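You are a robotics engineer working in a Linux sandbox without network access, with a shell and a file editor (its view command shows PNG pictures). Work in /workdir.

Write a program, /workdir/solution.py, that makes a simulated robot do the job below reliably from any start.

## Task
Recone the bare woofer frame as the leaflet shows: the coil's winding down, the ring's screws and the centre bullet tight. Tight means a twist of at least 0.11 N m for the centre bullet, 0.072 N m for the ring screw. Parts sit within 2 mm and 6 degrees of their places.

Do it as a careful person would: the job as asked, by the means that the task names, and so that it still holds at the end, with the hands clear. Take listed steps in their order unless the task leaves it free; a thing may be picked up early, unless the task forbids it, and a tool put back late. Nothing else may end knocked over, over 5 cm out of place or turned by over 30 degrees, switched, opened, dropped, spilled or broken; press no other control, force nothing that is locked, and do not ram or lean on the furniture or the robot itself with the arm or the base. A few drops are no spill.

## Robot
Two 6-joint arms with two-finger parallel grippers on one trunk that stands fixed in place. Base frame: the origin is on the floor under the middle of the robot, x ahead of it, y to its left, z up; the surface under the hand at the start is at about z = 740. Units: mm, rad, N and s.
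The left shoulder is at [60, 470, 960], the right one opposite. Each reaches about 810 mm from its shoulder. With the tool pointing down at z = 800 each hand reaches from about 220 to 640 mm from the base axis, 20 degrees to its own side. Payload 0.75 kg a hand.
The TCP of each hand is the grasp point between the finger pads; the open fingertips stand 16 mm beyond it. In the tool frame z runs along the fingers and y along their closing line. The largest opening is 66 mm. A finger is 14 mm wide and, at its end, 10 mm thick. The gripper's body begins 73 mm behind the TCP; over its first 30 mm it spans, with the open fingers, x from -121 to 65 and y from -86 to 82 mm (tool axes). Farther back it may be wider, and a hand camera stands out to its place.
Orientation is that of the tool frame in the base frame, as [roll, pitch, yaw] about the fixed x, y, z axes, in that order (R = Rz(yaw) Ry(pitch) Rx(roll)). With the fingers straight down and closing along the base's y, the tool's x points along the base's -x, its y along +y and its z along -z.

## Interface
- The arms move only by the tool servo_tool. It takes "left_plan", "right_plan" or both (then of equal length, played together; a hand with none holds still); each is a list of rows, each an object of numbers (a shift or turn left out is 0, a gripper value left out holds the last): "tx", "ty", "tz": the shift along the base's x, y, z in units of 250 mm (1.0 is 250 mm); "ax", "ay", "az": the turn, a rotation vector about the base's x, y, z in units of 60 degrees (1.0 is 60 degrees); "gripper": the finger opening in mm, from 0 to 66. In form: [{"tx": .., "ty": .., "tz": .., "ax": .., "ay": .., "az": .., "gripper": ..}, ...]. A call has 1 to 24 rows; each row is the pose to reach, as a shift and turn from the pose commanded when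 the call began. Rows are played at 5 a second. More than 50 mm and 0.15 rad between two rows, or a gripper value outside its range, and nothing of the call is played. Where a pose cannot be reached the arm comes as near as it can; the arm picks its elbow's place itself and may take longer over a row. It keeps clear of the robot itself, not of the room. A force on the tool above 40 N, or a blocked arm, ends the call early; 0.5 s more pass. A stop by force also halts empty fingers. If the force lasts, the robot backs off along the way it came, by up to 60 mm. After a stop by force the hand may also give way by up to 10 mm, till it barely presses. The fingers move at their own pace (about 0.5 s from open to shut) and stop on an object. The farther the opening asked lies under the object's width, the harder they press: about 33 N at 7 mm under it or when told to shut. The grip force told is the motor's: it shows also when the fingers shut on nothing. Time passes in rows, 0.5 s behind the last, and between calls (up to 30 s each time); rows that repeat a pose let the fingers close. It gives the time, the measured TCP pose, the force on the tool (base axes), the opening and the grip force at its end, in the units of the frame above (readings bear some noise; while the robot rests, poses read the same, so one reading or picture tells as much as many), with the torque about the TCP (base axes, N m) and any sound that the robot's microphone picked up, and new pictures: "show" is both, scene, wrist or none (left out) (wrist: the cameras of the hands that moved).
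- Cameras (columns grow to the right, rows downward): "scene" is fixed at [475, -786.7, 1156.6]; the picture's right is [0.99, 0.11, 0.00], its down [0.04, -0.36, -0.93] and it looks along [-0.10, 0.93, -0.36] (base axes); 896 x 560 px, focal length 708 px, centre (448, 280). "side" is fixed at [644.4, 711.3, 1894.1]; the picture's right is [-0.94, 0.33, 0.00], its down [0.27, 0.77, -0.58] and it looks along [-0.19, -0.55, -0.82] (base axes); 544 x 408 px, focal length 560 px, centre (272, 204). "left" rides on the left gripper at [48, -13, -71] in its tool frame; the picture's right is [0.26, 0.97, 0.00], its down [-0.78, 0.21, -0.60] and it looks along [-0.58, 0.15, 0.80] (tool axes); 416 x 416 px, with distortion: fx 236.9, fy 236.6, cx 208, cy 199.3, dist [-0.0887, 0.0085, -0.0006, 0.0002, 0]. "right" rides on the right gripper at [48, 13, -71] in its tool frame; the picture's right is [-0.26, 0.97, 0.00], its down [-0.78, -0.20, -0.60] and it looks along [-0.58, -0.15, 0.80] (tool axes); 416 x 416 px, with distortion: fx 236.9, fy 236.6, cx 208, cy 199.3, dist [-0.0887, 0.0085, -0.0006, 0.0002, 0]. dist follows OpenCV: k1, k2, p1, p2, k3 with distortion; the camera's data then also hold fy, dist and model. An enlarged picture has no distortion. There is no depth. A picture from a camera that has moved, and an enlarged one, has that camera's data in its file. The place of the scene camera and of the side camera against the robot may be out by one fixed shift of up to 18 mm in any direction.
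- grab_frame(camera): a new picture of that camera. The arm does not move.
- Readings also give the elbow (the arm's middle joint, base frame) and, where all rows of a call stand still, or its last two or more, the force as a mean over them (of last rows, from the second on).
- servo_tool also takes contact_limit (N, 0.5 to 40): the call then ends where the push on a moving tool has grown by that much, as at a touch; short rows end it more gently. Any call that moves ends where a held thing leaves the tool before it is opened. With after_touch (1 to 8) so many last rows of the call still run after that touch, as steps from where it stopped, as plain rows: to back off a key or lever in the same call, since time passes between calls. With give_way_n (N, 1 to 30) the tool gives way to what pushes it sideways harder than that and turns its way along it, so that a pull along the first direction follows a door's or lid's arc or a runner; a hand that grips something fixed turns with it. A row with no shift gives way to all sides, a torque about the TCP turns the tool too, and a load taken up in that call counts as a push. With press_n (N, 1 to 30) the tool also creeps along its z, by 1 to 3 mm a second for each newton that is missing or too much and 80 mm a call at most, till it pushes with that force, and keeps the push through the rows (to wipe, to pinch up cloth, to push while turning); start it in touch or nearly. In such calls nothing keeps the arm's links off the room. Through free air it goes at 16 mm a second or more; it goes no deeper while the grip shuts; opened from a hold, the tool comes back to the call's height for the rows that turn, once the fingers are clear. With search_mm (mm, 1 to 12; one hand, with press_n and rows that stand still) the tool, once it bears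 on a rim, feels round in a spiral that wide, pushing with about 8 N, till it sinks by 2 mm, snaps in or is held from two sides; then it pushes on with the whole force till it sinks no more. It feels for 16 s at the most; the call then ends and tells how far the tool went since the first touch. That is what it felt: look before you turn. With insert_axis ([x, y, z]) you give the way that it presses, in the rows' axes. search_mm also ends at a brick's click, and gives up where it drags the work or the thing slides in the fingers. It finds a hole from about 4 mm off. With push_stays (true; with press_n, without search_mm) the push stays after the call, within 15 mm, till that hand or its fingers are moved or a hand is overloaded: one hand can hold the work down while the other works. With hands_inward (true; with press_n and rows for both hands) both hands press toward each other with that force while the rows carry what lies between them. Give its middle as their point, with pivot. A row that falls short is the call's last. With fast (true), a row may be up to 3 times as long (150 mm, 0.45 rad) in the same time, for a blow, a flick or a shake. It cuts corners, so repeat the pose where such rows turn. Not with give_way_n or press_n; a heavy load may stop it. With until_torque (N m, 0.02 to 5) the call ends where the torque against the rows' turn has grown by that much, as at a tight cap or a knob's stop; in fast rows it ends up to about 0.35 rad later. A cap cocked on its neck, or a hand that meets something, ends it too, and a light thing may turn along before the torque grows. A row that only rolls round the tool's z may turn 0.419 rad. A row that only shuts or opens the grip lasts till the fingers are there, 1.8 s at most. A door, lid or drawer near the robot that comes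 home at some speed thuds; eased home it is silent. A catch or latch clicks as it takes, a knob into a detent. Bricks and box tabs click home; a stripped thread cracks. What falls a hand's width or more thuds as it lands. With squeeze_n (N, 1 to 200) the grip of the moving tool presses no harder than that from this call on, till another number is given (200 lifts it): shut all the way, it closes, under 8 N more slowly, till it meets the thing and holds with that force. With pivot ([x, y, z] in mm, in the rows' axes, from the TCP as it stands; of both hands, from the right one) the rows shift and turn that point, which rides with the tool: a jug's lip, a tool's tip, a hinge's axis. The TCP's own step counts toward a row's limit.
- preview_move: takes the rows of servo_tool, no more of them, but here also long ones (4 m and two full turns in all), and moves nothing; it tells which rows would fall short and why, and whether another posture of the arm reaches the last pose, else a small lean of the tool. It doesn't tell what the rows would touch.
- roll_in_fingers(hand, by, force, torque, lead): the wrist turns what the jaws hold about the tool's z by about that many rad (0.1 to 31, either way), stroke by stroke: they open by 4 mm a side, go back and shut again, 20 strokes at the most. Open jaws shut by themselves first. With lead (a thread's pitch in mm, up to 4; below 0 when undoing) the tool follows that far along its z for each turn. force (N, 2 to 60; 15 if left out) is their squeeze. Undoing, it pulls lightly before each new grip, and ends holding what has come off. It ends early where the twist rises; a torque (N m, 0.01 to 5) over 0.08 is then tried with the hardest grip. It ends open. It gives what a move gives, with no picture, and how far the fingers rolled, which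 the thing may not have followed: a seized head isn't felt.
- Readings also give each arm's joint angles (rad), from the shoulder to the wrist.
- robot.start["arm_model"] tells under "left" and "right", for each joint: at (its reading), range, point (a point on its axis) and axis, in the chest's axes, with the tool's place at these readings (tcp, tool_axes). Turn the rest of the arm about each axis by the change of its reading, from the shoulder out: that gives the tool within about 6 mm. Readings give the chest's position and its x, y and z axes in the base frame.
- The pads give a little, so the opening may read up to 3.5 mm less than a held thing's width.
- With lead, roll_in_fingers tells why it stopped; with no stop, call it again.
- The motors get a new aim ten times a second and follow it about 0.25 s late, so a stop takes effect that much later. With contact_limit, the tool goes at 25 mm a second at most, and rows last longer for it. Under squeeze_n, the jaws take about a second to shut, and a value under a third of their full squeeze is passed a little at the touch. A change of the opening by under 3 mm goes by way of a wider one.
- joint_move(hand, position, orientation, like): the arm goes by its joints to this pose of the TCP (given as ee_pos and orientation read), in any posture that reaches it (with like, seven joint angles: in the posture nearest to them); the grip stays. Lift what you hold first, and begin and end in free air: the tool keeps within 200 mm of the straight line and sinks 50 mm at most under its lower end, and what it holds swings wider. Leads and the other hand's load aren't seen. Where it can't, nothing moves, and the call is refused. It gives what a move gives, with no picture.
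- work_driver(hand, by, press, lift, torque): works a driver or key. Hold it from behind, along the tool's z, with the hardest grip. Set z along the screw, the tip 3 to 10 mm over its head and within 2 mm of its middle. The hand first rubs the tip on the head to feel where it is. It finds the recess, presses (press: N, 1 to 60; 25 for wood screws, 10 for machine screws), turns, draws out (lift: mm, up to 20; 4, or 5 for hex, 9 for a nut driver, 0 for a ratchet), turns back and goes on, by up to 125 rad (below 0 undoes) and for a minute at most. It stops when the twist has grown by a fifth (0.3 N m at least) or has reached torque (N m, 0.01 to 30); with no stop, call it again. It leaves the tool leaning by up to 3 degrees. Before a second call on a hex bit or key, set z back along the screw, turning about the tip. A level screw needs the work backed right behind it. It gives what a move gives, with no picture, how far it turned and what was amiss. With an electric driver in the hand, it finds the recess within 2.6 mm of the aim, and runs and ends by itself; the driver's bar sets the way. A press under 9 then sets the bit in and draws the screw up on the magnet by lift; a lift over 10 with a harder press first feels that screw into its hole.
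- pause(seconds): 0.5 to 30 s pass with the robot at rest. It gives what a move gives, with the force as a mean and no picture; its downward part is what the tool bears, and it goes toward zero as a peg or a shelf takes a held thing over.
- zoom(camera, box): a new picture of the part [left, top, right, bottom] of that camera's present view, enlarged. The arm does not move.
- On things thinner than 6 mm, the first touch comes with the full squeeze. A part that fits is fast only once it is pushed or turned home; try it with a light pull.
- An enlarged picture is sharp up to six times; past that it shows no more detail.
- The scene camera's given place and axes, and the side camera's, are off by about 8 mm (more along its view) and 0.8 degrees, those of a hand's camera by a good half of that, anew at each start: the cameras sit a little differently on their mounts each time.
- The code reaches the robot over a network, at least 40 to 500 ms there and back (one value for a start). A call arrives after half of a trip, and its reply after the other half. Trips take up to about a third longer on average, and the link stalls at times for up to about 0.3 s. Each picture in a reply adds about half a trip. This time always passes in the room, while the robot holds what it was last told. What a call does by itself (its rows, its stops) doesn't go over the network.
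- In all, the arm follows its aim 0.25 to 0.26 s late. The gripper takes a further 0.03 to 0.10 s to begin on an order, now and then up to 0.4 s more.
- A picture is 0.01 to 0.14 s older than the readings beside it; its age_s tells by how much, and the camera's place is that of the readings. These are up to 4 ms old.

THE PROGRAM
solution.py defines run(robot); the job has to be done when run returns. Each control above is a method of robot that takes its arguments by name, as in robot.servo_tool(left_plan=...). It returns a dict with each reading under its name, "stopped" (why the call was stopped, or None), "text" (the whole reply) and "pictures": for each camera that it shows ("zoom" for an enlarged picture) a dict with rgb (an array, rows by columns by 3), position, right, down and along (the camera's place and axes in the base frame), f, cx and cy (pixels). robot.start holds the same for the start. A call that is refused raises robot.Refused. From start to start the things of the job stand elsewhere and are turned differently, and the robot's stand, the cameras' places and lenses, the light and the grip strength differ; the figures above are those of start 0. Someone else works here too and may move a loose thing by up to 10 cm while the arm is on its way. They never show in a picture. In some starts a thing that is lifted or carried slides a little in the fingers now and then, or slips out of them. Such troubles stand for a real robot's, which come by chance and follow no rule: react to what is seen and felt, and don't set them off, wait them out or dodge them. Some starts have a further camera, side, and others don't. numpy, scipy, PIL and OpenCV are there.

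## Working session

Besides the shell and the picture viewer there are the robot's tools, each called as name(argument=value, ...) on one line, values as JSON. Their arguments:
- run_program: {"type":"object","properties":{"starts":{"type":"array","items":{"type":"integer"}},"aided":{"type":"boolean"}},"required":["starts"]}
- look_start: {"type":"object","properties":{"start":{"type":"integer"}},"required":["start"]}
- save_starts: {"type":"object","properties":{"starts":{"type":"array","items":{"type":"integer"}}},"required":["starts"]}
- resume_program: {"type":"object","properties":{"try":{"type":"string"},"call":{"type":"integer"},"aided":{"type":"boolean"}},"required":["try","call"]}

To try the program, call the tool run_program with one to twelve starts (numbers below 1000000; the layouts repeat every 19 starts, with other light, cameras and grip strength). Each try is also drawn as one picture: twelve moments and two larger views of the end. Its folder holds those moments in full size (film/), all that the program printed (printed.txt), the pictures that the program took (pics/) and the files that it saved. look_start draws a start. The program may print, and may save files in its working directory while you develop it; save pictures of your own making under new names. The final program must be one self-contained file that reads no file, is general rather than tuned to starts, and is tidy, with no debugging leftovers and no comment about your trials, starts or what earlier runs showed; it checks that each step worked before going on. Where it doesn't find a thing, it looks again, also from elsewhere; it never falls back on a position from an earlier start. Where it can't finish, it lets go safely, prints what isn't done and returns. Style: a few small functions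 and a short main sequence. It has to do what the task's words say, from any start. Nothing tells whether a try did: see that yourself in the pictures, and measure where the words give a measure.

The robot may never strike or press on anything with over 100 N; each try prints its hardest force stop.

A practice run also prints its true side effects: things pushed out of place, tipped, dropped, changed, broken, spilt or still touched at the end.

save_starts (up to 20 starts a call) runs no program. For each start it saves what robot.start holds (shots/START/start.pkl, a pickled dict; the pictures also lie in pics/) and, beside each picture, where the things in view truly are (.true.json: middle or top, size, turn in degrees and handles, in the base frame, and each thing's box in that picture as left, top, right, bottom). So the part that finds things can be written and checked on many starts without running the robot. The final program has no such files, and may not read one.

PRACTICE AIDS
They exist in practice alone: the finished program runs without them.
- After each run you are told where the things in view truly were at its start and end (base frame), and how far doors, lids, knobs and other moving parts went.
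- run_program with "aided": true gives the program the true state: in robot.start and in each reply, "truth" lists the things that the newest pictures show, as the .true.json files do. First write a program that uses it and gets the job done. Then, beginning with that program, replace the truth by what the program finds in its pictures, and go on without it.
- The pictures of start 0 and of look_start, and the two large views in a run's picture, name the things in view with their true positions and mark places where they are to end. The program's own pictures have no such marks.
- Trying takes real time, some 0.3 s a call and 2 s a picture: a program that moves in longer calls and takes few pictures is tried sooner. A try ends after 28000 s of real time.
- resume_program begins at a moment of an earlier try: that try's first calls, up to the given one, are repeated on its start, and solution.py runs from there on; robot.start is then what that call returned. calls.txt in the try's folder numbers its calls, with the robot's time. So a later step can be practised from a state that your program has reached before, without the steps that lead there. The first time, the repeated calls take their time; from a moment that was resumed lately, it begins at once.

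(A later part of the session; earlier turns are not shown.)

run_program(starts=[209,210,211,212,213,214,215,216,220,222,223,226], aided=true)

```text
start 209: the program ran to its end; ended at 1898 s after 1224 calls; force stops 0; side effects: none; picture: runs/038_start209/film.png
truly, at the start (base frame, mm): bare woofer frame middle [360.0, -36.0, 776.0], turned -84.0 degrees; voice coil middle [370.0, 334.0, 760.0], turned 162.0 degrees; spider ring middle [331.0, 232.0, 754.0], turned -90.0 degrees; paper cone middle [498.0, 288.0, 754.0], turned -97.0 degrees; clamp ring middle [356.0, -216.0, 744.0], turned -88.0 degrees; centre bullet middle [605.0, -185.0, 777.0], turned -32.0 degrees; ring screw middle [470.0, -179.0, 749.0], turned -28.0 degrees; ring screw middle [520.0, 70.0, 749.0], turned -96.0 degrees; ring screw middle [472.0, -54.0, 749.0], turned 24.0 degrees; ring screw middle [468.0, -250.0, 749.0], turned -104.0 degrees; electric cross screwdriver middle [549.0, -248.0, 899.0], turned -90.0 degrees; way bar (green end pushed in: it drives in; red: o middle [544.0, -248.0, 848.0], slid to 5.0 (shut -5.0, open 5.0); cross screwdriver middle [550.0, -334.0, 841.0], turned -90.0 degrees; electric cross screwdriver shaft middle [550.0, -248.0, 795.0], turned to -0.0 degrees (shut 0.0, open 360.0)
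truly, at the end (base frame, mm): bare woofer frame middle [368.0, -33.0, 776.0], turned -103.0 degrees; voice coil middle [368.0, -33.0, 772.0], turned 121.0 degrees; spider ring middle [368.0, -33.0, 778.0], turned -128.0 degrees; paper cone middle [369.0, -33.0, 796.0], turned -141.0 degrees; clamp ring middle [369.0, -33.0, 809.0], turned -103.0 degrees; centre bullet middle [368.0, -33.0, 803.0], turned 6.0 degrees; ring screw middle [311.0, -70.0, 808.0], turned -175.0 degrees; ring screw middle [426.0, 3.0, 808.0], turned 153.0 degrees; ring screw middle [405.0, -90.0, 808.0], turned -147.0 degrees; ring screw middle [332.0, 24.0, 808.0], turned -59.0 degrees; cross screwdriver middle [550.0, -334.0, 841.0], turned -90.0 degrees; electric cross screwdriver middle [549.0, -248.0, 899.0], turned -90.0 degrees; way bar (green end pushed in: it drives in; red: o middle [544.0, -248.0, 848.0], slid to 5.0 (shut -5.0, open 5.0); scrap tray middle [420.0, -590.0, 754.0], turned -90.0 degrees; electric cross screwdriver shaft middle [550.0, -248.0, 795.0], turned to -0.0 degrees (shut 0.0, open 360.0)
truly, parts that move: way bar (green end pushed in: it drives in; red: o slides from -5 (shut) to 5 (open) mm: 5 at the start, 5 to 5 on the way, 5 at the end; electric cross screwdriver shaft turns from 0 (shut) to 360 (open) degrees: -0 at the start, -0 to -0 on the way, -0 at the end
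Trying again: the left arm refused a move (row 1 steps farther than a row can; nothing moved).

start 210: the program ran to its end; ended at 3130 s after 1514 calls; force stops 0; side effects: none; picture: runs/038_start210/film.png
truly, at the start (base frame, mm): bare woofer frame middle [359.0, 81.0, 776.0], turned -102.0 degrees; voice coil middle [403.0, 203.0, 760.0], turned -100.0 degrees; spider ring middle [338.0, 323.0, 754.0], turned -87.0 degrees; paper cone middle [495.0, 355.0, 754.0], turned -139.0 degrees; clamp ring middle [392.0, -195.0, 744.0], turned 4.0 degrees; centre bullet middle [504.0, -91.0, 777.0], turned -97.0 degrees; ring screw middle [574.0, 85.0, 749.0], turned -17.0 degrees; ring screw middle [382.0, -83.0, 749.0], turned 5.0 degrees; ring screw middle [560.0, 216.0, 749.0], turned -150.0 degrees; ring screw middle [494.0, 101.0, 749.0], turned 118.0 degrees; electric cross screwdriver middle [549.0, -148.0, 899.0], turned -90.0 degrees; way bar (green end pushed in: it drives in; red: o middle [544.0, -148.0, 848.0], slid to 5.0 (shut -5.0, open 5.0); electric cross screwdriver shaft middle [550.0, -148.0, 795.0], turned to -0.0 degrees (shut 0.0, open 360.0); cross screwdriver middle [550.0, -234.0, 841.0], turned -90.0 degrees; leaflet middle [746.0, 225.0, 873.0], turned -84.0 degrees
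truly, at the end (base frame, mm): bare woofer frame middle [359.0, 82.0, 776.0], turned -106.0 degrees; voice coil middle [359.0, 82.0, 772.0], turned -69.0 degrees; spider ring middle [359.0, 82.0, 778.0], turned -115.0 degrees; paper cone middle [359.0, 82.0, 796.0], turned 179.0 degrees; clamp ring middle [359.0, 82.0, 809.0], turned 119.0 degrees; centre bullet middle [359.0, 82.0, 807.0], turned 141.0 degrees; ring screw middle [326.0, 142.0, 808.0], turned -152.0 degrees; ring screw middle [300.0, 49.0, 808.0], turned 26.0 degrees; ring screw middle [392.0, 23.0, 808.0], turned -168.0 degrees; ring screw middle [419.0, 115.0, 808.0], turned -36.0 degrees; way bar (green end pushed in: it drives in; red: o middle [544.0, -148.0, 848.0], slid to 5.0 (shut -5.0, open 5.0); electric cross screwdriver middle [549.0, -148.0, 899.0], turned -90.0 degrees; electric cross screwdriver shaft middle [550.0, -148.0, 795.0], turned to -0.0 degrees (shut 0.0, open 360.0); cross screwdriver middle [550.0, -234.0, 841.0], turned -90.0 degrees; scrap tray middle [420.0, -490.0, 754.0], turned -90.0 degrees; leaflet middle [746.0, 225.0, 873.0], turned -84.0 degrees
truly, parts that move: way bar (green end pushed in: it drives in; red: o slides from -5 (shut) to 5 (open) mm: 5 at the start, 5 to 5 on the way, 5 at the end; electric cross screwdriver shaft turns from 0 (shut) to 360 (open) degrees: -0 at the start, -0 to -0 on the way, -0 at the end
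Trying again: the screw is no longer under the hand.
TIME UP

start 211: the program ran to its end; ended at 1630 s after 1155 calls; force stops 0; side effects: none; picture: runs/038_start211/film.png
truly, at the start (base frame, mm): bare woofer frame middle [371.0, 114.0, 776.0], turned -177.0 degrees; voice coil middle [504.0, 117.0, 760.0], turned -15.0 degrees; spider ring middle [329.0, 324.0, 754.0], turned -94.0 degrees; paper cone middle [470.0, 334.0, 758.0], turned 40.0 degrees; clamp ring middle [387.0, -117.0, 744.0], turned -52.0 degrees; centre bullet middle [519.0, 178.0, 777.0], turned 157.0 degrees; ring screw middle [295.0, -64.0, 749.0], turned 105.0 degrees; ring screw middle [471.0, 210.0, 749.0], turned -37.0 degrees; ring screw middle [491.0, 49.0, 749.0], turned 20.0 degrees; ring screw middle [481.0, -69.0, 749.0], turned -44.0 degrees; electric cross screwdriver middle [549.0, -148.0, 899.0], turned -90.0 degrees; way bar (green end pushed in: it drives in; red: o middle [544.0, -148.0, 848.0], slid to 5.0 (shut -5.0, open 5.0); cross screwdriver middle [550.0, -234.0, 841.0], turned -90.0 degrees; electric cross screwdriver shaft middle [550.0, -148.0, 795.0], turned to -0.0 degrees (shut 0.0, open 360.0)
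truly, at the end (base frame, mm): bare woofer frame middle [351.0, 115.0, 776.0], turned 167.0 degrees; voice coil middle [351.0, 114.0, 772.0], turned -124.0 degrees; spider ring middle [352.0, 114.0, 778.0], turned -127.0 degrees; paper cone middle [351.0, 115.0, 796.0], turned -27.0 degrees; clamp ring middle [351.0, 115.0, 809.0], turned -58.0 degrees; centre bullet middle [351.0, 115.0, 803.0], turned 147.0 degrees; ring screw middle [316.0, 172.0, 808.0], turned -3.0 degrees; ring screw middle [387.0, 57.0, 808.0], turned -126.0 degrees; ring screw middle [409.0, 150.0, 808.0], turned 164.0 degrees; ring screw middle [293.0, 79.0, 808.0], turned -109.0 degrees; scrap tray middle [420.0, -490.0, 754.0], turned -90.0 degrees; cross screwdriver middle [550.0, -234.0, 841.0], turned -90.0 degrees; mini-speaker body middle [380.0, -680.0, 767.0], turned -90.0 degrees; electric cross screwdriver middle [549.0, -148.0, 899.0], turned -90.0 degrees
truly, parts that move: way bar (green end pushed in: it drives in; red: o slides from -5 (shut) to 5 (open) mm: 5 at the start, 5 to 5 on the way, 5 at the end; electric cross screwdriver shaft turns from 0 (shut) to 360 (open) degrees: -0 at the start, -0 to -0 on the way, -0 at the end
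Trying again: the left arm refused a move (row 1 steps farther than a row can; nothing moved).

start 212: the program ran to its end; ended at 1783 s after 1241 calls; force stops 0; side effects: none; picture: runs/038_start212/film.png
truly, at the start (base frame, mm): bare woofer frame middle [395.0, -33.0, 776.0], turned 97.0 degrees; voice coil middle [346.0, 326.0, 760.0], turned 85.0 degrees; spider ring middle [330.0, 224.0, 754.0], turned -93.0 degrees; paper cone middle [502.0, 287.0, 754.0], turned 58.0 degrees; clamp ring middle [405.0, -257.0, 744.0], turned -79.0 degrees; centre bullet middle [555.0, 13.0, 777.0], turned -114.0 degrees; ring screw middle [563.0, 138.0, 749.0], turned 44.0 degrees; ring screw middle [329.0, 124.0, 749.0], turned -111.0 degrees; ring screw middle [434.0, -302.0, 748.0], turned 99.0 degrees; ring screw middle [502.0, 87.0, 749.0], turned 119.0 degrees; electric cross screwdriver middle [549.0, -248.0, 899.0], turned -90.0 degrees; way bar (green end pushed in: it drives in; red: o middle [544.0, -248.0, 848.0], slid to 5.0 (shut -5.0, open 5.0); cross screwdriver middle [550.0, -334.0, 841.0], turned -90.0 degrees; electric cross screwdriver shaft middle [550.0, -248.0, 795.0], turned to -0.0 degrees (shut 0.0, open 360.0)
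truly, at the end (base frame, mm): bare woofer frame middle [368.0, -9.0, 776.0], turned 82.0 degrees; voice coil middle [368.0, -9.0, 772.0], turned 22.0 degrees; spider ring middle [368.0, -9.0, 778.0], turned -129.0 degrees; paper cone middle [368.0, -9.0, 796.0], turned 15.0 degrees; clamp ring middle [367.0, -9.0, 809.0], turned -53.0 degrees; centre bullet middle [368.0, -9.0, 803.0], turned -147.0 degrees; ring screw middle [409.0, -63.0, 808.0], turned -91.0 degrees; ring screw middle [327.0, 45.0, 808.0], turned 169.0 degrees; ring screw middle [422.0, 32.0, 808.0], turned -7.0 degrees; cross screwdriver middle [550.0, -334.0, 841.0], turned -90.0 degrees; electric cross screwdriver middle [549.0, -248.0, 899.0], turned -90.0 degrees; way bar (green end pushed in: it drives in; red: o middle [544.0, -248.0, 848.0], slid to 5.0 (shut -5.0, open 5.0); scrap tray middle [420.0, -590.0, 754.0], turned -90.0 degrees; electric cross screwdriver shaft middle [550.0, -248.0, 795.0], turned to -0.0 degrees (shut 0.0, open 360.0)
truly, parts that move: way bar (green end pushed in: it drives in; red: o slides from -5 (shut) to 5 (open) mm: 5 at the start, 5 to 5 on the way, 5 at the end; electric cross screwdriver shaft turns from 0 (shut) to 360 (open) degrees: -0 at the start, -0 to -0 on the way, -0 at the end
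Trying again: the screw is not as it was.

start 213: the program ran to its end; ended at 1965 s after 1293 calls; force stops 0; side effects: none; picture: runs/038_start213/film.png
truly, at the start (base frame, mm): bare woofer frame middle [412.0, 29.0, 776.0], turned -86.0 degrees; voice coil middle [373.0, 170.0, 760.0], turned -99.0 degrees; spider ring middle [388.0, 285.0, 754.0], turned -99.0 degrees; paper cone middle [569.0, 221.0, 759.0], turned -20.0 degrees; clamp ring middle [446.0, -176.0, 744.0], turned -85.0 degrees; centre bullet middle [591.0, 89.0, 777.0], turned 45.0 degrees; ring screw middle [424.0, 189.0, 749.0], turned -112.0 degrees; ring screw middle [518.0, 8.0, 749.0], turned 101.0 degrees; ring screw middle [475.0, -80.0, 749.0], turned 157.0 degrees; ring screw middle [362.0, -79.0, 749.0], turned 10.0 degrees; electric cross screwdriver middle [599.0, -198.0, 899.0], turned -90.0 degrees; way bar (green end pushed in: it drives in; red: o middle [594.0, -198.0, 848.0], slid to 5.0 (shut -5.0, open 5.0); cross screwdriver middle [600.0, -284.0, 841.0], turned -90.0 degrees; electric cross screwdriver shaft middle [600.0, -198.0, 795.0], turned to -0.0 degrees (shut 0.0, open 360.0)
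truly, at the end (base frame, mm): bare woofer frame middle [399.0, 25.0, 776.0], turned -146.0 degrees; voice coil middle [398.0, 25.0, 772.0], turned -161.0 degrees; spider ring middle [398.0, 24.0, 778.0], turned 177.0 degrees; paper cone middle [398.0, 24.0, 796.0], turned -99.0 degrees; clamp ring middle [398.0, 25.0, 809.0], turned -101.0 degrees; centre bullet middle [399.0, 25.0, 803.0], turned -33.0 degrees; ring screw middle [465.0, 11.0, 808.0], turned 82.0 degrees; ring screw middle [412.0, 91.0, 808.0], turned -85.0 degrees; ring screw middle [385.0, -42.0, 808.0], turned 49.0 degrees; ring screw middle [332.0, 38.0, 808.0], turned -78.0 degrees; scrap tray middle [470.0, -540.0, 754.0], turned -90.0 degrees; cross screwdriver middle [600.0, -284.0, 841.0], turned -90.0 degrees
truly, parts that move: way bar (green end pushed in: it drives in; red: o slides from -5 (shut) to 5 (open) mm: 5 at the start, 5 to 5 on the way, 5 at the end; electric cross screwdriver shaft turns from 0 (shut) to 360 (open) degrees: -0 at the start, -0 to -0 on the way, -0 at the end
Trying again: the fingers missed the screw.
Trying again: the fingers missed the screw.

start 214: the program ran to its end; ended at 1782 s after 1188 calls; force stops 0; side effects: none; picture: runs/038_start214/film.png
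truly, at the start (base frame, mm): bare woofer frame middle [373.0, 53.0, 776.0], turned -94.0 degrees; voice coil middle [492.0, 117.0, 760.0], turned 159.0 degrees; spider ring middle [333.0, 283.0, 754.0], turned -95.0 degrees; paper cone middle [475.0, 230.0, 762.0], turned -90.0 degrees; clamp ring middle [377.0, -219.0, 744.0], turned -133.0 degrees; centre bullet middle [570.0, 113.0, 777.0], turned -121.0 degrees; ring screw middle [314.0, -57.0, 749.0], turned -1.0 degrees; ring screw middle [558.0, 57.0, 749.0], turned 14.0 degrees; ring screw middle [483.0, -17.0, 749.0], turned 89.0 degrees; ring screw middle [462.0, -52.0, 749.0], turned 172.0 degrees; electric cross screwdriver middle [549.0, -198.0, 899.0], turned -90.0 degrees; way bar (green end pushed in: it drives in; red: o middle [544.0, -198.0, 848.0], slid to 5.0 (shut -5.0, open 5.0); cross screwdriver middle [550.0, -284.0, 841.0], turned -90.0 degrees; electric cross screwdriver shaft middle [550.0, -198.0, 795.0], turned to -0.0 degrees (shut 0.0, open 360.0); leaflet middle [759.0, 161.0, 873.0], turned -73.0 degrees
truly, at the end (base frame, mm): bare woofer frame middle [364.0, 67.0, 776.0], turned -108.0 degrees; voice coil middle [364.0, 67.0, 772.0], turned 82.0 degrees; spider ring middle [364.0, 67.0, 778.0], turned -131.0 degrees; paper cone middle [365.0, 67.0, 796.0], turned -123.0 degrees; clamp ring middle [364.0, 67.0, 809.0], turned -19.0 degrees; centre bullet middle [364.0, 67.0, 803.0], turned -128.0 degrees; ring screw middle [303.0, 36.0, 808.0], turned 140.0 degrees; ring screw middle [425.0, 97.0, 808.0], turned -49.0 degrees; ring screw middle [334.0, 127.0, 808.0], turned 10.0 degrees; ring screw middle [395.0, 6.0, 808.0], turned 120.0 degrees; scrap tray middle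 [420.0, -540.0, 754.0], turned -90.0 degrees; cross screwdriver middle [550.0, -284.0, 841.0], turned -90.0 degrees; electric cross screwdriver middle [549.0, -198.0, 899.0], turned -90.0 degrees; way bar (green end pushed in: it drives in; red: o middle [544.0, -198.0, 848.0], slid to 5.0 (shut -5.0, open 5.0)
truly, parts that move: way bar (green end pushed in: it drives in; red: o slides from -5 (shut) to 5 (open) mm: 5 at the start, 5 to 5 on the way, 5 at the end; electric cross screwdriver shaft turns from 0 (shut) to 360 (open) degrees: -0 at the start, -0 to -0 on the way, -0 at the end
Trying again: the fingers missed the screw.

start 215: the program ran to its end; ended at 1809 s after 1229 calls; force stops 0; side effects: none; picture: runs/038_start215/film.png
truly, at the start (base frame, mm): bare woofer frame middle [415.0, -112.0, 776.0], turned -92.0 degrees; voice coil middle [342.0, 29.0, 760.0], turned -29.0 degrees; spider ring middle [335.0, 130.0, 754.0], turned -90.0 degrees; paper cone middle [520.0, 119.0, 755.0], turned 146.0 degrees; clamp ring middle [371.0, -304.0, 744.0], turned -77.0 degrees; centre bullet middle [550.0, -53.0, 777.0], turned 63.0 degrees; ring screw middle [579.0, -105.0, 749.0], turned 92.0 degrees; ring screw middle [547.0, -91.0, 749.0], turned 139.0 degrees; ring screw middle [282.0, -98.0, 749.0], turned -39.0 degrees; ring screw middle [609.0, -137.0, 749.0], turned -2.0 degrees; electric cross screwdriver middle [549.0, -348.0, 899.0], turned -90.0 degrees; cross screwdriver middle [550.0, -434.0, 841.0], turned -90.0 degrees; way bar (green end pushed in: it drives in; red: o middle [544.0, -348.0, 848.0], slid to 5.0 (shut -5.0, open 5.0); electric cross screwdriver shaft middle [550.0, -348.0, 795.0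], turned to -0.0 degrees (shut 0.0, open 360.0); scrap tray middle [420.0, -690.0, 754.0], turned -90.0 degrees
truly, at the end (base frame, mm): bare woofer frame middle [417.0, -108.0, 776.0], turned -100.0 degrees; voice coil middle [417.0, -108.0, 772.0], turned -54.0 degrees; spider ring middle [417.0, -108.0, 778.0], turned -126.0 degrees; paper cone middle [418.0, -109.0, 796.0], turned 91.0 degrees; clamp ring middle [418.0, -108.0, 809.0], turned -100.0 degrees; centre bullet middle [417.0, -108.0, 803.0], turned 71.0 degrees; ring screw middle [473.0, -69.0, 808.0], turned -10.0 degrees; ring screw middle [362.0, -147.0, 808.0], turned -177.0 degrees; ring screw middle [456.0, -164.0, 808.0], turned -60.0 degrees; electric cross screwdriver middle [549.0, -348.0, 899.0], turned -90.0 degrees; cross screwdriver middle [550.0, -434.0, 841.0], turned -90.0 degrees; way bar (green end pushed in: it drives in; red: o middle [544.0, -348.0, 848.0], slid to 5.0 (shut -5.0, open 5.0); electric cross screwdriver shaft middle [550.0, -348.0, 795.0], turned to -0.0 degrees (shut 0.0, open 360.0)
truly, parts that move: way bar (green end pushed in: it drives in; red: o slides from -5 (shut) to 5 (open) mm: 5 at the start, 5 to 5 on the way, 5 at the end; electric cross screwdriver shaft turns from 0 (shut) to 360 (open) degrees: -0 at the start, -0 to -0 on the way, -0 at the end

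start 216: the program ran to its end; ended at 2165 s after 1363 calls; force stops 0; side effects: none; picture: runs/038_start216/film.png
truly, at the start (base frame, mm): bare woofer frame middle [351.0, -48.0, 776.0], turned 91.0 degrees; voice coil middle [491.0, 69.0, 760.0], turned -23.0 degrees; spider ring middle [335.0, 230.0, 754.0], turned -90.0 degrees; paper cone middle [475.0, 180.0, 762.0], turned -90.0 degrees; clamp ring middle [401.0, -321.0, 744.0], turned -98.0 degrees; centre bullet middle [480.0, -94.0, 777.0], turned 9.0 degrees; ring screw middle [294.0, 117.0, 749.0], turned -154.0 degrees; ring screw middle [358.0, -189.0, 749.0], turned -5.0 degrees; ring screw middle [381.0, 98.0, 749.0], turned -101.0 degrees; ring screw middle [567.0, 175.0, 749.0], turned -47.0 degrees; electric cross screwdriver middle [549.0, -247.0, 899.0], turned -90.0 degrees; way bar (green end pushed in: it drives in; red: o middle [544.0, -247.0, 848.0], slid to 5.0 (shut -5.0, open 5.0); electric cross screwdriver shaft middle [550.0, -247.0, 795.0], turned to -0.0 degrees (shut 0.0, open 360.0); cross screwdriver middle [550.0, -334.0, 841.0], turned -90.0 degrees
truly, at the end (base frame, mm): bare woofer frame middle [351.0, -65.0, 776.0], turned 70.0 degrees; voice coil middle [351.0, -65.0, 772.0], turned -53.0 degrees; spider ring middle [351.0, -65.0, 778.0], turned -124.0 degrees; paper cone middle [350.0, -65.0, 796.0], turned -139.0 degrees; clamp ring middle [351.0, -65.0, 809.0], turned -19.0 degrees; centre bullet middle [351.0, -65.0, 803.0], turned 44.0 degrees; ring screw middle [322.0, -3.0, 808.0], turned 158.0 degrees; ring screw middle [380.0, -126.0, 808.0], turned -130.0 degrees; ring screw middle [412.0, -35.0, 808.0], turned -167.0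 degrees; ring screw middle [289.0, -94.0, 808.0], turned 157.0 degrees; cross screwdriver middle [550.0, -334.0, 841.0], turned -90.0 degrees; electric cross screwdriver middle [549.0, -247.0, 899.0], turned -90.0 degrees; way bar (green end pushed in: it drives in; red: o middle [544.0, -247.0, 848.0], slid to 5.0 (shut -5.0, open 5.0); scrap tray middle [420.0, -590.0, 754.0], turned -90.0 degrees; electric cross screwdriver shaft middle [550.0, -247.0, 795.0], turned to -0.0 degrees (shut 0.0, open 360.0)
truly, parts that move: way bar (green end pushed in: it drives in; red: o slides from -5 (shut) to 5 (open) mm: 5 at the start, 5 to 5 on the way, 5 at the end; electric cross screwdriver shaft turns from 0 (shut) to 360 (open) degrees: -0 at the start, -0 to -0 on the way, -0 at the end
Trying again: the ring is no longer under the hand.
Trying again: the right arm refused a move (row 1 steps farther than a row can; nothing moved).
Trying again: the bullet slipped out of the fingers.

start 220: the program ran to its end; ended at 2085 s after 1196 calls; force stops 1, the hardest at 40 N; side effects: none; picture: runs/038_start220/film.png
truly, at the start (base frame, mm): bare woofer frame middle [343.0, 54.0, 776.0], turned 180.0 degrees; voice coil middle [418.0, 180.0, 760.0], turned 100.0 degrees; spider ring middle [281.0, 273.0, 754.0], turned -90.0 degrees; paper cone middle [432.0, 289.0, 755.0], turned -172.0 degrees; clamp ring middle [320.0, -139.0, 744.0], turned -78.0 degrees; centre bullet middle [490.0, 83.0, 777.0], turned -170.0 degrees; ring screw middle [300.0, -242.0, 749.0], turned -24.0 degrees; ring screw middle [446.0, 66.0, 749.0], turned 107.0 degrees; ring screw middle [487.0, 193.0, 749.0], turned 75.0 degrees; ring screw middle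 [538.0, -5.0, 749.0], turned -108.0 degrees; electric cross screwdriver middle [499.0, -198.0, 899.0], turned -90.0 degrees; way bar (green end pushed in: it drives in; red: o middle [494.0, -198.0, 848.0], slid to 5.0 (shut -5.0, open 5.0); electric cross screwdriver shaft middle [500.0, -198.0, 795.0], turned to -0.0 degrees (shut 0.0, open 360.0); cross screwdriver middle [500.0, -284.0, 841.0], turned -90.0 degrees; leaflet middle [692.0, 25.0, 873.0], turned -98.0 degrees
truly, at the end (base frame, mm): bare woofer frame middle [348.0, 59.0, 776.0], turned 91.0 degrees; voice coil middle [348.0, 59.0, 772.0], turned 6.0 degrees; spider ring middle [348.0, 59.0, 778.0], turned 165.0 degrees; paper cone middle [348.0, 59.0, 796.0], turned 67.0 degrees; clamp ring middle [348.0, 59.0, 809.0], turned -134.0 degrees; centre bullet middle [348.0, 59.0, 803.0], turned 58.0 degrees; ring screw middle [299.0, 106.0, 808.0], turned -127.0 degrees; ring screw middle [397.0, 12.0, 808.0], turned -124.0 degrees; ring screw middle [395.0, 108.0, 808.0], turned -79.0 degrees; ring screw middle [301.0, 10.0, 808.0], turned 156.0 degrees; cross screwdriver middle [500.0, -284.0, 841.0], turned -90.0 degrees; scrap tray middle [370.0, -540.0, 754.0], turned -90.0 degrees; electric cross screwdriver middle [499.0, -198.0, 899.0], turned -90.0 degrees; way bar (green end pushed in: it drives in; red: o middle [494.0, -198.0, 848.0], slid to 5.0 (shut -5.0, open 5.0); electric cross screwdriver shaft middle [500.0, -198.0, 795.0], turned to -0.0 degrees (shut 0.0, open 360.0); mini-speaker body middle [330.0, -730.0, 767.0], turned -90.0 degrees
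truly, parts that move: way bar (green end pushed in: it drives in; red: o slides from -5 (shut) to 5 (open) mm: 5 at the start, 5 to 5 on the way, 5 at the end; electric cross screwdriver shaft turns from 0 (shut) to 360 (open) degrees: -0 at the start, -0 to -0 on the way, -0 at the end
Trying again: the ring is no longer under the hand.
Trying again: the left arm refused a move (row 1 steps farther than a row can; nothing moved).

start 222: the program ran to its end; ended at 1879 s after 1247 calls; force stops 2, the hardest at 40 N; side effects: none; picture: runs/038_start222/film.png
truly, at the start (base frame, mm): bare woofer frame middle [385.0, -21.0, 776.0], turned 176.0 degrees; voice coil middle [347.0, 102.0, 760.0], turned 55.0 degrees; spider ring middle [339.0, 224.0, 754.0], turned -90.0 degrees; paper cone middle [487.0, 230.0, 758.0], turned 47.0 degrees; clamp ring middle [347.0, -225.0, 744.0], turned -92.0 degrees; centre bullet middle [620.0, 26.0, 777.0], turned -109.0 degrees; ring screw middle [445.0, -221.0, 749.0], turned 169.0 degrees; ring screw middle [313.0, -125.0, 749.0], turned -25.0 degrees; ring screw middle [587.0, -164.0, 749.0], turned -161.0 degrees; ring screw middle [617.0, 97.0, 749.0], turned -43.0 degrees; electric cross screwdriver middle [549.0, -248.0, 899.0], turned -90.0 degrees; cross screwdriver middle [550.0, -334.0, 841.0], turned -90.0 degrees; way bar (green end pushed in: it drives in; red: o middle [544.0, -248.0, 848.0], slid to 5.0 (shut -5.0, open 5.0)
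truly, at the end (base frame, mm): bare woofer frame middle [375.0, 22.0, 776.0], turned 140.0 degrees; voice coil middle [374.0, 22.0, 772.0], turned 9.0 degrees; spider ring middle [374.0, 21.0, 778.0], turned -148.0 degrees; paper cone middle [374.0, 22.0, 796.0], turned -37.0 degrees; clamp ring middle [375.0, 22.0, 809.0], turned -130.0 degrees; centre bullet middle [620.0, 26.0, 777.0], turned -109.0 degrees; ring screw middle [380.0, -46.0, 808.0], turned -119.0 degrees; ring screw middle [307.0, 16.0, 808.0], turned -133.0 degrees; ring screw middle [442.0, 28.0, 808.0], turned -166.0 degrees; ring screw middle [369.0, 90.0, 808.0], turned -146.0 degrees; cross screwdriver middle [550.0, -334.0, 841.0], turned -90.0 degrees; electric cross screwdriver middle [549.0, -248.0, 899.0], turned -90.0 degrees; way bar (green end pushed in: it drives in; red: o middle [544.0, -248.0, 848.0], slid to 5.0 (shut -5.0, open 5.0); scrap tray middle [420.0, -590.0, 754.0], turned -90.0 degrees; electric cross screwdriver shaft middle [550.0, -248.0, 795.0], turned to -0.0 degrees (shut 0.0, open 360.0)
truly, parts that move: way bar (green end pushed in: it drives in; red: o slides from -5 (shut) to 5 (open) mm: 5 at the start, 5 to 5 on the way, 5 at the end; electric cross screwdriver shaft turns from 0 (shut) to 360 (open) degrees: -0 at the start, -0 to -0 on the way, -0 at the end
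Trying again: the ring is no longer under the hand.
Trying again: the fingers missed the screw.
Trying again: the fingers missed the screw.
Trying again: no arm can turn the screw.
Stopped: the fingers missed the screw. Not done: screw, bullet.

start 223: the program ran to its end; ended at 2026 s after 1151 calls; force stops 0; side effects: none; picture: runs/038_start223/film.png
truly, at the start (base frame, mm): bare woofer frame middle [366.0, -10.0, 776.0], turned -4.0 degrees; voice coil middle [325.0, 119.0, 760.0], turned -123.0 degrees; spider ring middle [327.0, 226.0, 754.0], turned -90.0 degrees; paper cone middle [498.0, 230.0, 758.0], turned -73.0 degrees; clamp ring middle [387.0, -211.0, 744.0], turned -76.0 degrees; centre bullet middle [520.0, 57.0, 777.0], turned -82.0 degrees; ring screw middle [349.0, -216.0, 749.0], turned 72.0 degrees; ring screw middle [470.0, 97.0, 749.0], turned -156.0 degrees; ring screw middle [407.0, 103.0, 749.0], turned 118.0 degrees; ring screw middle [312.0, -189.0, 748.0], turned -112.0 degrees; electric cross screwdriver middle [549.0, -248.0, 899.0], turned -90.0 degrees; way bar (green end pushed in: it drives in; red: o middle [544.0, -248.0, 848.0], slid to 5.0 (shut -5.0, open 5.0); cross screwdriver middle [550.0, -334.0, 841.0], turned -90.0 degrees; electric cross screwdriver shaft middle [550.0, -248.0, 795.0], turned to -0.0 degrees (shut 0.0, open 360.0)
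truly, at the end (base frame, mm): bare woofer frame middle [365.0, -7.0, 776.0], turned -54.0 degrees; voice coil middle [365.0, -7.0, 772.0], turned -172.0 degrees; spider ring middle [365.0, -8.0, 778.0], turned -149.0 degrees; paper cone middle [365.0, -8.0, 796.0], turned -172.0 degrees; clamp ring middle [366.0, -7.0, 809.0], turned -99.0 degrees; centre bullet middle [365.0, -7.0, 803.0], turned -152.0 degrees; ring screw middle [354.0, -74.0, 808.0], turned -150.0 degrees; ring screw middle [432.0, -18.0, 808.0], turned 77.0 degrees; ring screw middle [376.0, 60.0, 808.0], turned 8.0 degrees; ring screw middle [298.0, 4.0, 808.0], turned 48.0 degrees; cross screwdriver middle [550.0, -334.0, 841.0], turned -90.0 degrees; electric cross screwdriver middle [549.0, -248.0, 899.0], turned -90.0 degrees; way bar (green end pushed in: it drives in; red: o middle [544.0, -248.0, 848.0], slid to 5.0 (shut -5.0, open 5.0); scrap tray middle [420.0, -590.0, 754.0], turned -90.0 degrees; electric cross screwdriver shaft middle [550.0, -248.0, 795.0], turned to -0.0 degrees (shut 0.0, open 360.0)
truly, parts that move: way bar (green end pushed in: it drives in; red: o slides from -5 (shut) to 5 (open) mm: 5 at the start, 5 to 5 on the way, 5 at the end; electric cross screwdriver shaft turns from 0 (shut) to 360 (open) degrees: -0 at the start, -0 to -0 on the way, -0 at the end
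Trying again: the screw is not as it was.

start 226: the program ran to its end; ended at 2074 s after 1236 calls; force stops 0; side effects: none; picture: runs/038_start226/film.png
truly, at the start (base frame, mm): bare woofer frame middle [403.0, -22.0, 776.0], turned 4.0 degrees; voice coil middle [569.0, -33.0, 760.0], turned -89.0 degrees; spider ring middle [335.0, 180.0, 754.0], turned -90.0 degrees; paper cone middle [469.0, 179.0, 758.0], turned 120.0 degrees; clamp ring middle [412.0, -326.0, 744.0], turned 88.0 degrees; centre bullet middle [496.0, -188.0, 777.0], turned 47.0 degrees; ring screw middle [613.0, -105.0, 749.0], turned 89.0 degrees; ring screw middle [285.0, 26.0, 749.0], turned -18.0 degrees; ring screw middle [406.0, -171.0, 749.0], turned 11.0 degrees; ring screw middle [370.0, -184.0, 749.0], turned -111.0 degrees; electric cross screwdriver middle [549.0, -297.0, 899.0], turned -90.0 degrees; way bar (green end pushed in: it drives in; red: o middle [544.0, -297.0, 848.0], slid to 5.0 (shut -5.0, open 5.0); cross screwdriver middle [550.0, -384.0, 841.0], turned -90.0 degrees; electric cross screwdriver shaft middle [550.0, -297.0, 795.0], turned to -0.0 degrees (shut 0.0, open 360.0)
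truly, at the end (base frame, mm): bare woofer frame middle [387.0, -3.0, 776.0], turned -3.0 degrees; voice coil middle [387.0, -2.0, 772.0], turned -71.0 degrees; spider ring middle [386.0, -3.0, 778.0], turned -97.0 degrees; paper cone middle [387.0, -3.0, 796.0], turned 70.0 degrees; clamp ring middle [387.0, -3.0, 809.0], turned 132.0 degrees; centre bullet middle [387.0, -3.0, 803.0], turned -88.0 degrees; ring screw middle [336.0, -48.0, 808.0], turned -12.0 degrees; electric cross screwdriver middle [549.0, -297.0, 899.0], turned -90.0 degrees; cross screwdriver middle [550.0, -384.0, 841.0], turned -90.0 degrees; way bar (green end pushed in: it drives in; red: o middle [544.0, -297.0, 848.0], slid to 5.0 (shut -5.0, open 5.0); electric cross screwdriver shaft middle [550.0, -297.0, 795.0], turned to -0.0 degrees (shut 0.0, open 360.0); scrap tray middle [420.0, -640.0, 754.0], turned -90.0 degrees
truly, parts that move: way bar (green end pushed in: it drives in; red: o slides from -5 (shut) to 5 (open) mm: 5 at the start, 5 to 5 on the way, 5 at the end; electric cross screwdriver shaft turns from 0 (shut) to 360 (open) degrees: -0 at the start, -0 to -0 on the way, -0 at the end
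```

```bash
cd /workdir; for s in 209 211 216 220; do echo == $s; grep -v "^      c" runs/038_start$s/out.txt | grep -B7 "TROUBLE.*refused" | head -9 | sed -E "s/'until_torque': //" | cut -c1-190; done; echo; grep -E "^> tighten|TROUBLE" runs/038_start210/out.txt | cut -c1-120
```

```text
== 209
    grip 1025 7.6 27.5
    !! 1026 ['stopped in row 4 (left hand): the torque grew by the amount asked; the commanded pose is now the measured one']
    roll 1026 3.6 0.092 {'pace': 0.4, 0.03} tw 0.03 STOP [402.72   6.55 814.29] [ 6.5 -9.   1. ] 7.5
    !! 1028 ['stopped in row 11 (left hand): the held thing left the tool; the commanded pose is now the measured one']
    roll 1028 3.51 2.514 {} tw 0.03 STOP [407.22  13.27 814.23] [-12.2  17.1  -1.1] 0.0
   ST turned 56.40 held True ['[413.0, 2.0, 808.0] y164 t0', '[359.0, -40.0, 776.0] y-98 t0'] [262.0]
    roll 1030 -2.6 -2.596 {} tw 0.08  [397.44   6.27 816.39] [-7.1  3.3  0.8] 14.9
< TROUBLE tighten the left arm refused a move (row 1 steps farther than a row can; nothing moved)
== 211
    grip 825 7.7 32.2
    !! 826 ['stopped in row 5 (left hand): the torque grew by the amount asked; the commanded pose is now the measured one']
    roll 826 3.6 0.308 {'pace': 0.4, 0.03} tw 0.14 STOP [325.52  73.2  813.52] [ 3.6 -5.4  4.9] 7.8
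    !! 828 ['stopped in row 11 (left hand): the held thing left the tool; the commanded pose is now the measured one']
    roll 828 3.29 3.147 {} tw -0.01 STOP [317.13  67.4  813.54] [ 6.7 -9.3  1.5] 0.0
   ST turned 53.59 held True ['[325.0, 71.0, 808.0] y-88 t0', '[373.0, 119.0, 776.0] y180 t0'] [92.0]
    roll 830 -3.45 -3.48 {} tw 0.14  [319.64  70.77 817.12] [-7.  13.3  1.8] 15.1
< TROUBLE tighten the left arm refused a move (row 1 steps farther than a row can; nothing moved)
== 216
    grip 1099 8.0 20.5
    !! 1100 ['stopped in row 4 (right hand): the torque grew by the amount asked; the commanded pose is now the measured one']
    roll 1100 3.6 0.018 {'pace': 0.4, 0.03} tw 0.09 STOP [394.32  -6.4  812.7 ] [11.4 17.9  3. ] 8.1
    !! 1102 ['stopped in row 10 (right hand): the held thing left the tool; the commanded pose is now the measured one']
    roll 1102 3.58 2.2 {} tw 0.00 STOP [395.71  -8.08 813.14] [ -6.4 -11.   -2.6] 0.1
   ST turned 59.63 held True ['[397.0, -17.0, 808.0] y-137 t0', '[347.0, -63.0, 776.0] y88 t0'] [135.0]
    roll 1104 -2.21 -2.222 {} tw 0.01  [394.77  -5.57 819.8 ] [-10.3 -12.9   2.7] 15.0
< TROUBLE tighten the right arm refused a move (row 1 steps farther than a row can; nothing moved)
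== 220
    grip 742 7.9 21.1
    !! 743 ['stopped in row 4 (left hand): the torque grew by the amount asked; the commanded pose is now the measured one']
    roll 743 3.6 0.053 {'pace': 0.4, 0.03} tw -0.00 STOP [388.64  99.48 813.06] [ 0.6 -2.1 -0.2] 7.7
    !! 745 ['stopped in row 6 (left hand): the held thing left the tool; the commanded pose is now the measured one']
    roll 745 3.55 0.562 {} tw -0.05 STOP [386.62  99.25 813.2 ] [-2.2  3.5 -0.2] 0.0
   ST turned 54.40 held True ['[398.0, 106.0, 808.0] y-36 t0', '[348.0, 60.0, 776.0] y178 t0'] [146.0]
    roll 747 -0.61 -0.603 {} tw -0.03  [387.26  98.67 813.19] [ 0.2  0.7 -1.1] 15.0
< TROUBLE tighten the left arm refused a move (row 1 steps farther than a row can; nothing moved)

< TROUBLE pick the screw is no longer under the hand
> tighten 934 t 2062.3 w 2366 cpu 227 screw [ 0. 68. 73.] t0
> tighten 1047 t 2274.3 w 3083 cpu 230 screw [-68.   0.  73.] t0
> tighten 1165 t 2500.5 w 3963 cpu 232 screw [68.  0. 73.] t0
> tighten 1279 t 2723.6 w 4884 cpu 235 screw [ -0. -68.  73.] t0
> tighten 1505 t 3104.1 w 5975 cpu 248 bullet [ 0.  0. 67.] t0
```

```bash
cd /workdir && for s in 222 213 214; do echo == $s; grep -v "^      c" runs/038_start$s/out.txt | grep -B14 "TROUBLE tighten the fingers missed" | head -32 | sed -E "s/'until_torque': //" | cut -c1-170; done; grep -h "SHOVE\|REFOUND" runs/038_start*/out.txt
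```

```text
== 222
      h 1102 4 [1.52 0.32 3.45] -> [1.31 0.92 3.5 ] 0.3 [-0. 25.  3.  0.  6.]
    grip 1106 8.0 33.6
    roll 1107 3.6 3.574 {} tw -0.07  [431.88  37.97 814.02] [ 1.8  0.8 -0.2] 7.9
   ST turned 50.16 held False ['[424.0, 39.0, 808.0] y-129 t0', '[370.0, -3.0, 776.0] y173 t0'] [58.0]
    roll 1109 -3.58 -3.548 {} tw 0.08  [424.29  32.77 814.22] [ 1.4 -3.2  5.6] 14.7
      h 1110 4 [-2.62 -1.4   3.72] -> [-2.51 -1.7   3.64] 0.3 [ 1. 23. 13.  3. -3.]
    grip 1114 7.5 32.7
    !! 1115 ['stopped in row 5 (left hand): the held thing left the tool; the commanded pose is now the measured one']
    roll 1115 3.6 0.84 {'pace': 0.4, 0.03} tw 0.00 STOP [423.81  32.59 814.2 ] [-11.5  14.8  -1.8] 0.2
    roll 1117 2.76 2.753 {} tw -0.06  [429.12  36.86 814.1 ] [-4.5  8.4  4.8] 0.2
   ST turned 53.75 held True ['[436.0, 31.0, 808.0] y-139 t0', '[376.0, -2.0, 776.0] y164 t0'] [57.0]
    roll 1119 -3.6 -3.573 {} tw 0.01  [426.35  34.23 814.19] [-3.4  4.8  2.3] 14.9
      h 1120 4 [-0.61  0.01  3.69] -> [-0.4  -0.39  3.63] 0.2 [ 3. 23.  4. -3.  5.]
    grip 1124 0.1 26.0
< TROUBLE tighten the fingers missed the screw
--
  fit watch_woofer/s frame [1132] [0.06 0.04 0.  ] [0.  0.  0.6] 0.52 at [384.   -6.1 779. ] true [378.0, -4.0, 776.0] y159 t0
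  fit watch_woofer frame [1132, 1133] [ 0.27 -0.98  0.  ] [0.  0.  0.1] 0.62 at [384.2  -7.  779. ] true [378.0, -4.0, 776.0] y159 t0
    approach take_stance -0.19
< take_stance left z 815.5 sweep 3.6 span 598 tilt 0
    !! 1142 ['stopped in row 3 (left hand): the force on the tool passed its limit at 40 N (the readings are from after the stop); the commanded pose is now the mea']
      h 1142 4 [ 1.33 -0.92  3.7 ] -> [ 2.94 -1.93  4.41] 1.0 [ 2. -4. -3.  3.  4.]
    grip 1146 8.0 33.0
    !! 1147 ['left hand out of reach, approached as far as the arm can: row 6 (row 6: joint 2 at its end (1 is at the shoulder); short by 1.0 mm and 0.192 rad)', 'stopped
    roll 1147 3.6 1.371 {} tw 0.03 STOP [449.64  14.55 832.32] [-7.2  7.7  1.1] 0.0
    roll 1149 2.23 2.21 {} tw -0.09  [451.06  25.25 814.05] [ 8.7 -5.6  6.2] 0.0
   ST turned 41.78 held True ['[446.0, 14.0, 808.0] y-149 t0', '[381.0, -8.0, 776.0] y154 t0'] [57.0]
    roll 1151 -3.58 -3.544 {} tw 0.13  [438.53  15.77 814.36] [-22.7  22.6   2.1] 15.0
      h 1152 4 [-7.56 -4.97  3.86] -> [-7.56 -5.78  3.43] 1.1 [ 9. 26. 16.  4. -6.]
    grip 1156 0.0 23.3
< TROUBLE tighten the fingers missed the screw
--
== 213
      h 823 4 [0.66 1.1  3.61] -> [0.74 1.08 3.52] 0.2 [-5. 19. 10.  3.  0.]
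    grip 827 8.1 25.2
    roll 828 3.6 3.582 {} tw -0.12  [463.46  73.43 814.07] [ 9.4 -8.7  6.6] 8.1
   ST turned 39.45 held False ['[462.0, 77.0, 808.0] y143 t0', '[413.0, 30.0, 776.0] y-91 t0'] [234.0]
    roll 830 -3.59 -3.557 {} tw -0.03  [457.38  69.81 814.29] [-4.8  5.9  4.1] 15.0
      h 831 4 [-3.75 -1.4   3.79] -> [-1.13 -0.52  3.58] 0.1 [ 3. 16. 10.  4. -5.]
    grip 835 7.9 24.8
    !! 836 ['stopped in row 9 (left hand): the held thing left the tool; the commanded pose is now the measured one']
    roll 836 3.6 1.996 {} tw 0.00 STOP [462.63  72.9  814.01] [ 0.9 -0.5  1.3] 0.0
    roll 838 1.6 1.599 {} tw -0.00  [464.78  73.94 813.94] [-3.2  4.7  3.7] 0.0
   ST turned 43.05 held True ['[472.0, 67.0, 808.0] y133 t0', '[415.0, 30.0, 776.0] y-102 t0'] [235.0]
    roll 840 -3.59 -3.562 {} tw 0.12  [455.95  64.69 814.32] [-2.4 -1.1  4.8] 14.7
      h 841 4 [-5.21 -6.35  3.82] -> [-5.19 -4.96  3.65] 0.8 [ 6. 24.  9.  5. -1.]
    grip 845 0.1 19.9
< TROUBLE tighten the fingers missed the screw
--
    !! 891 ['stopped in row 5 (left hand): the torque grew by the amount asked; the commanded pose is now the measured one']
    roll 891 3.6 0.222 {'pace': 0.4, 0.03} tw 0.12 STOP [478.76  61.47 814.17] [-7.2  7.2 -0.8] 8.1
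    roll 893 3.38 3.368 {} tw -0.04  [481.55  63.77 814.05] [-10.3  12.8  -0.4] 8.1
   ST turned 52.55 held True ['[477.0, 66.0, 808.0] y125 t0', '[418.0, 32.0, 776.0] y-104 t0'] [229.0]
    roll 895 -3.59 -3.554 {} tw 0.15  [472.61  57.01 814.38] [-19.7  17.6   4.8] 14.9
      h 896 4 [-5.63 -3.49  3.88] -> [-4.07 -4.12  3.31] 0.5 [ 3. 18.  1.  4.  2.]
    grip 900 7.6 24.5
    !! 901 ['stopped in row 5 (left hand): the held thing left the tool; the commanded pose is now the measured one']
    roll 901 3.6 0.713 {'pace': 0.4, 0.03} tw 0.04 STOP [474.6   57.54 814.7 ] [-18.1  20.3  -2.2] 0.1
    roll 903 2.89 2.887 {} tw 0.00  [479.19  61.21 814.03] [-4.9  5.1  1.3] 0.1
   ST turned 56.15 held True ['[491.0, 57.0, 808.0] y115 t0', '[427.0, 33.0, 776.0] y-115 t0'] [230.0]
    roll 905 -3.6 -3.585 {} tw -0.01  [480.88  60.6  814.06] [ 7.5 -7.4  1.6] 15.0
      h 906 4 [2.34 0.19 3.56] -> [1.08 1.22 3.6 ] 0.2 [ 0. 14. -5. -2.  5.]
    grip 910 0.0 19.5
< TROUBLE tighten the fingers missed the screw
== 214
      h 831 1 [-0.73 -0.72  2.71] -> [-0.44 -0.42  2.71] 0.3 [-0. 12.  5. -1.  2.]
    grip 832 7.7 23.3
    roll 833 3.6 3.587 {} tw -0.05  [320.71  21.68 813.44] [-2.3  0.2  8. ] 8.1
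   ST turned 46.62 held False ['[317.0, 18.0, 808.0] y157 t0', '[371.0, 59.0, 776.0] y-98 t0'] [255.0]
    roll 835 -3.58 -3.558 {} tw 0.01  [324.2   22.65 813.5 ] [-2.9  5.7  0.8] 15.2
      h 836 1 [-0.61  0.    3.  ] -> [-0.53 -0.19  2.88] 0.2 [-0. 19.  6. -1.  5.]
    grip 837 7.6 22.9
    !! 838 ['stopped in row 10 (left hand): the held thing left the tool; the commanded pose is now the measured one']
    roll 838 3.6 2.278 {} tw 0.02 STOP [320.36  20.08 813.46] [ 4.2 -9.   2.1] 0.0
    roll 840 1.32 1.309 {} tw -0.03  [322.64  21.7  813.46] [ 1.4 -6.4  3.7] 0.0
   ST turned 50.21 held True ['[313.0, 30.0, 808.0] y149 t0', '[372.0, 63.0, 776.0] y-106 t0'] [255.0]
    roll 842 -3.59 -3.564 {} tw 0.05  [322.56  21.72 813.47] [-4.8  5.7  2.3] 15.0
      h 843 4 [-2.22 -0.9   2.97] -> [-1.93 -1.    2.97] 0.4 [ 3. 13.  6. -2.  1.]
    grip 847 0.0 17.8
< TROUBLE tighten the fingers missed the screw
SHOVED [ 357. -163.  744.]
REFOUND True [-0.11  1.84  0.    0.    0.   -0.01]
REFOUND True [-0.78 -0.64  0.    0.    0.    0.01]
REFOUND True [0.31 0.35 0.   0.   0.   0.  ]
REFOUND False [ 0.07 -0.73  0.    0.    0.   -0.01]
SHOVED [ 385. -237.  744.]
REFOUND True [-0.09  0.24  0.    0.    0.   -0.  ]
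REFOUND True [ 0.91 -0.8   0.    0.    0.   -0.01]
REFOUND False [ 0.85  0.05  0.    0.    0.   -0.02]
REFOUND True [-0.52 -0.93  0.    0.    0.    0.14]
REFOUND False [ 0.41 -0.04  0.    0.    0.   -0.01]
```

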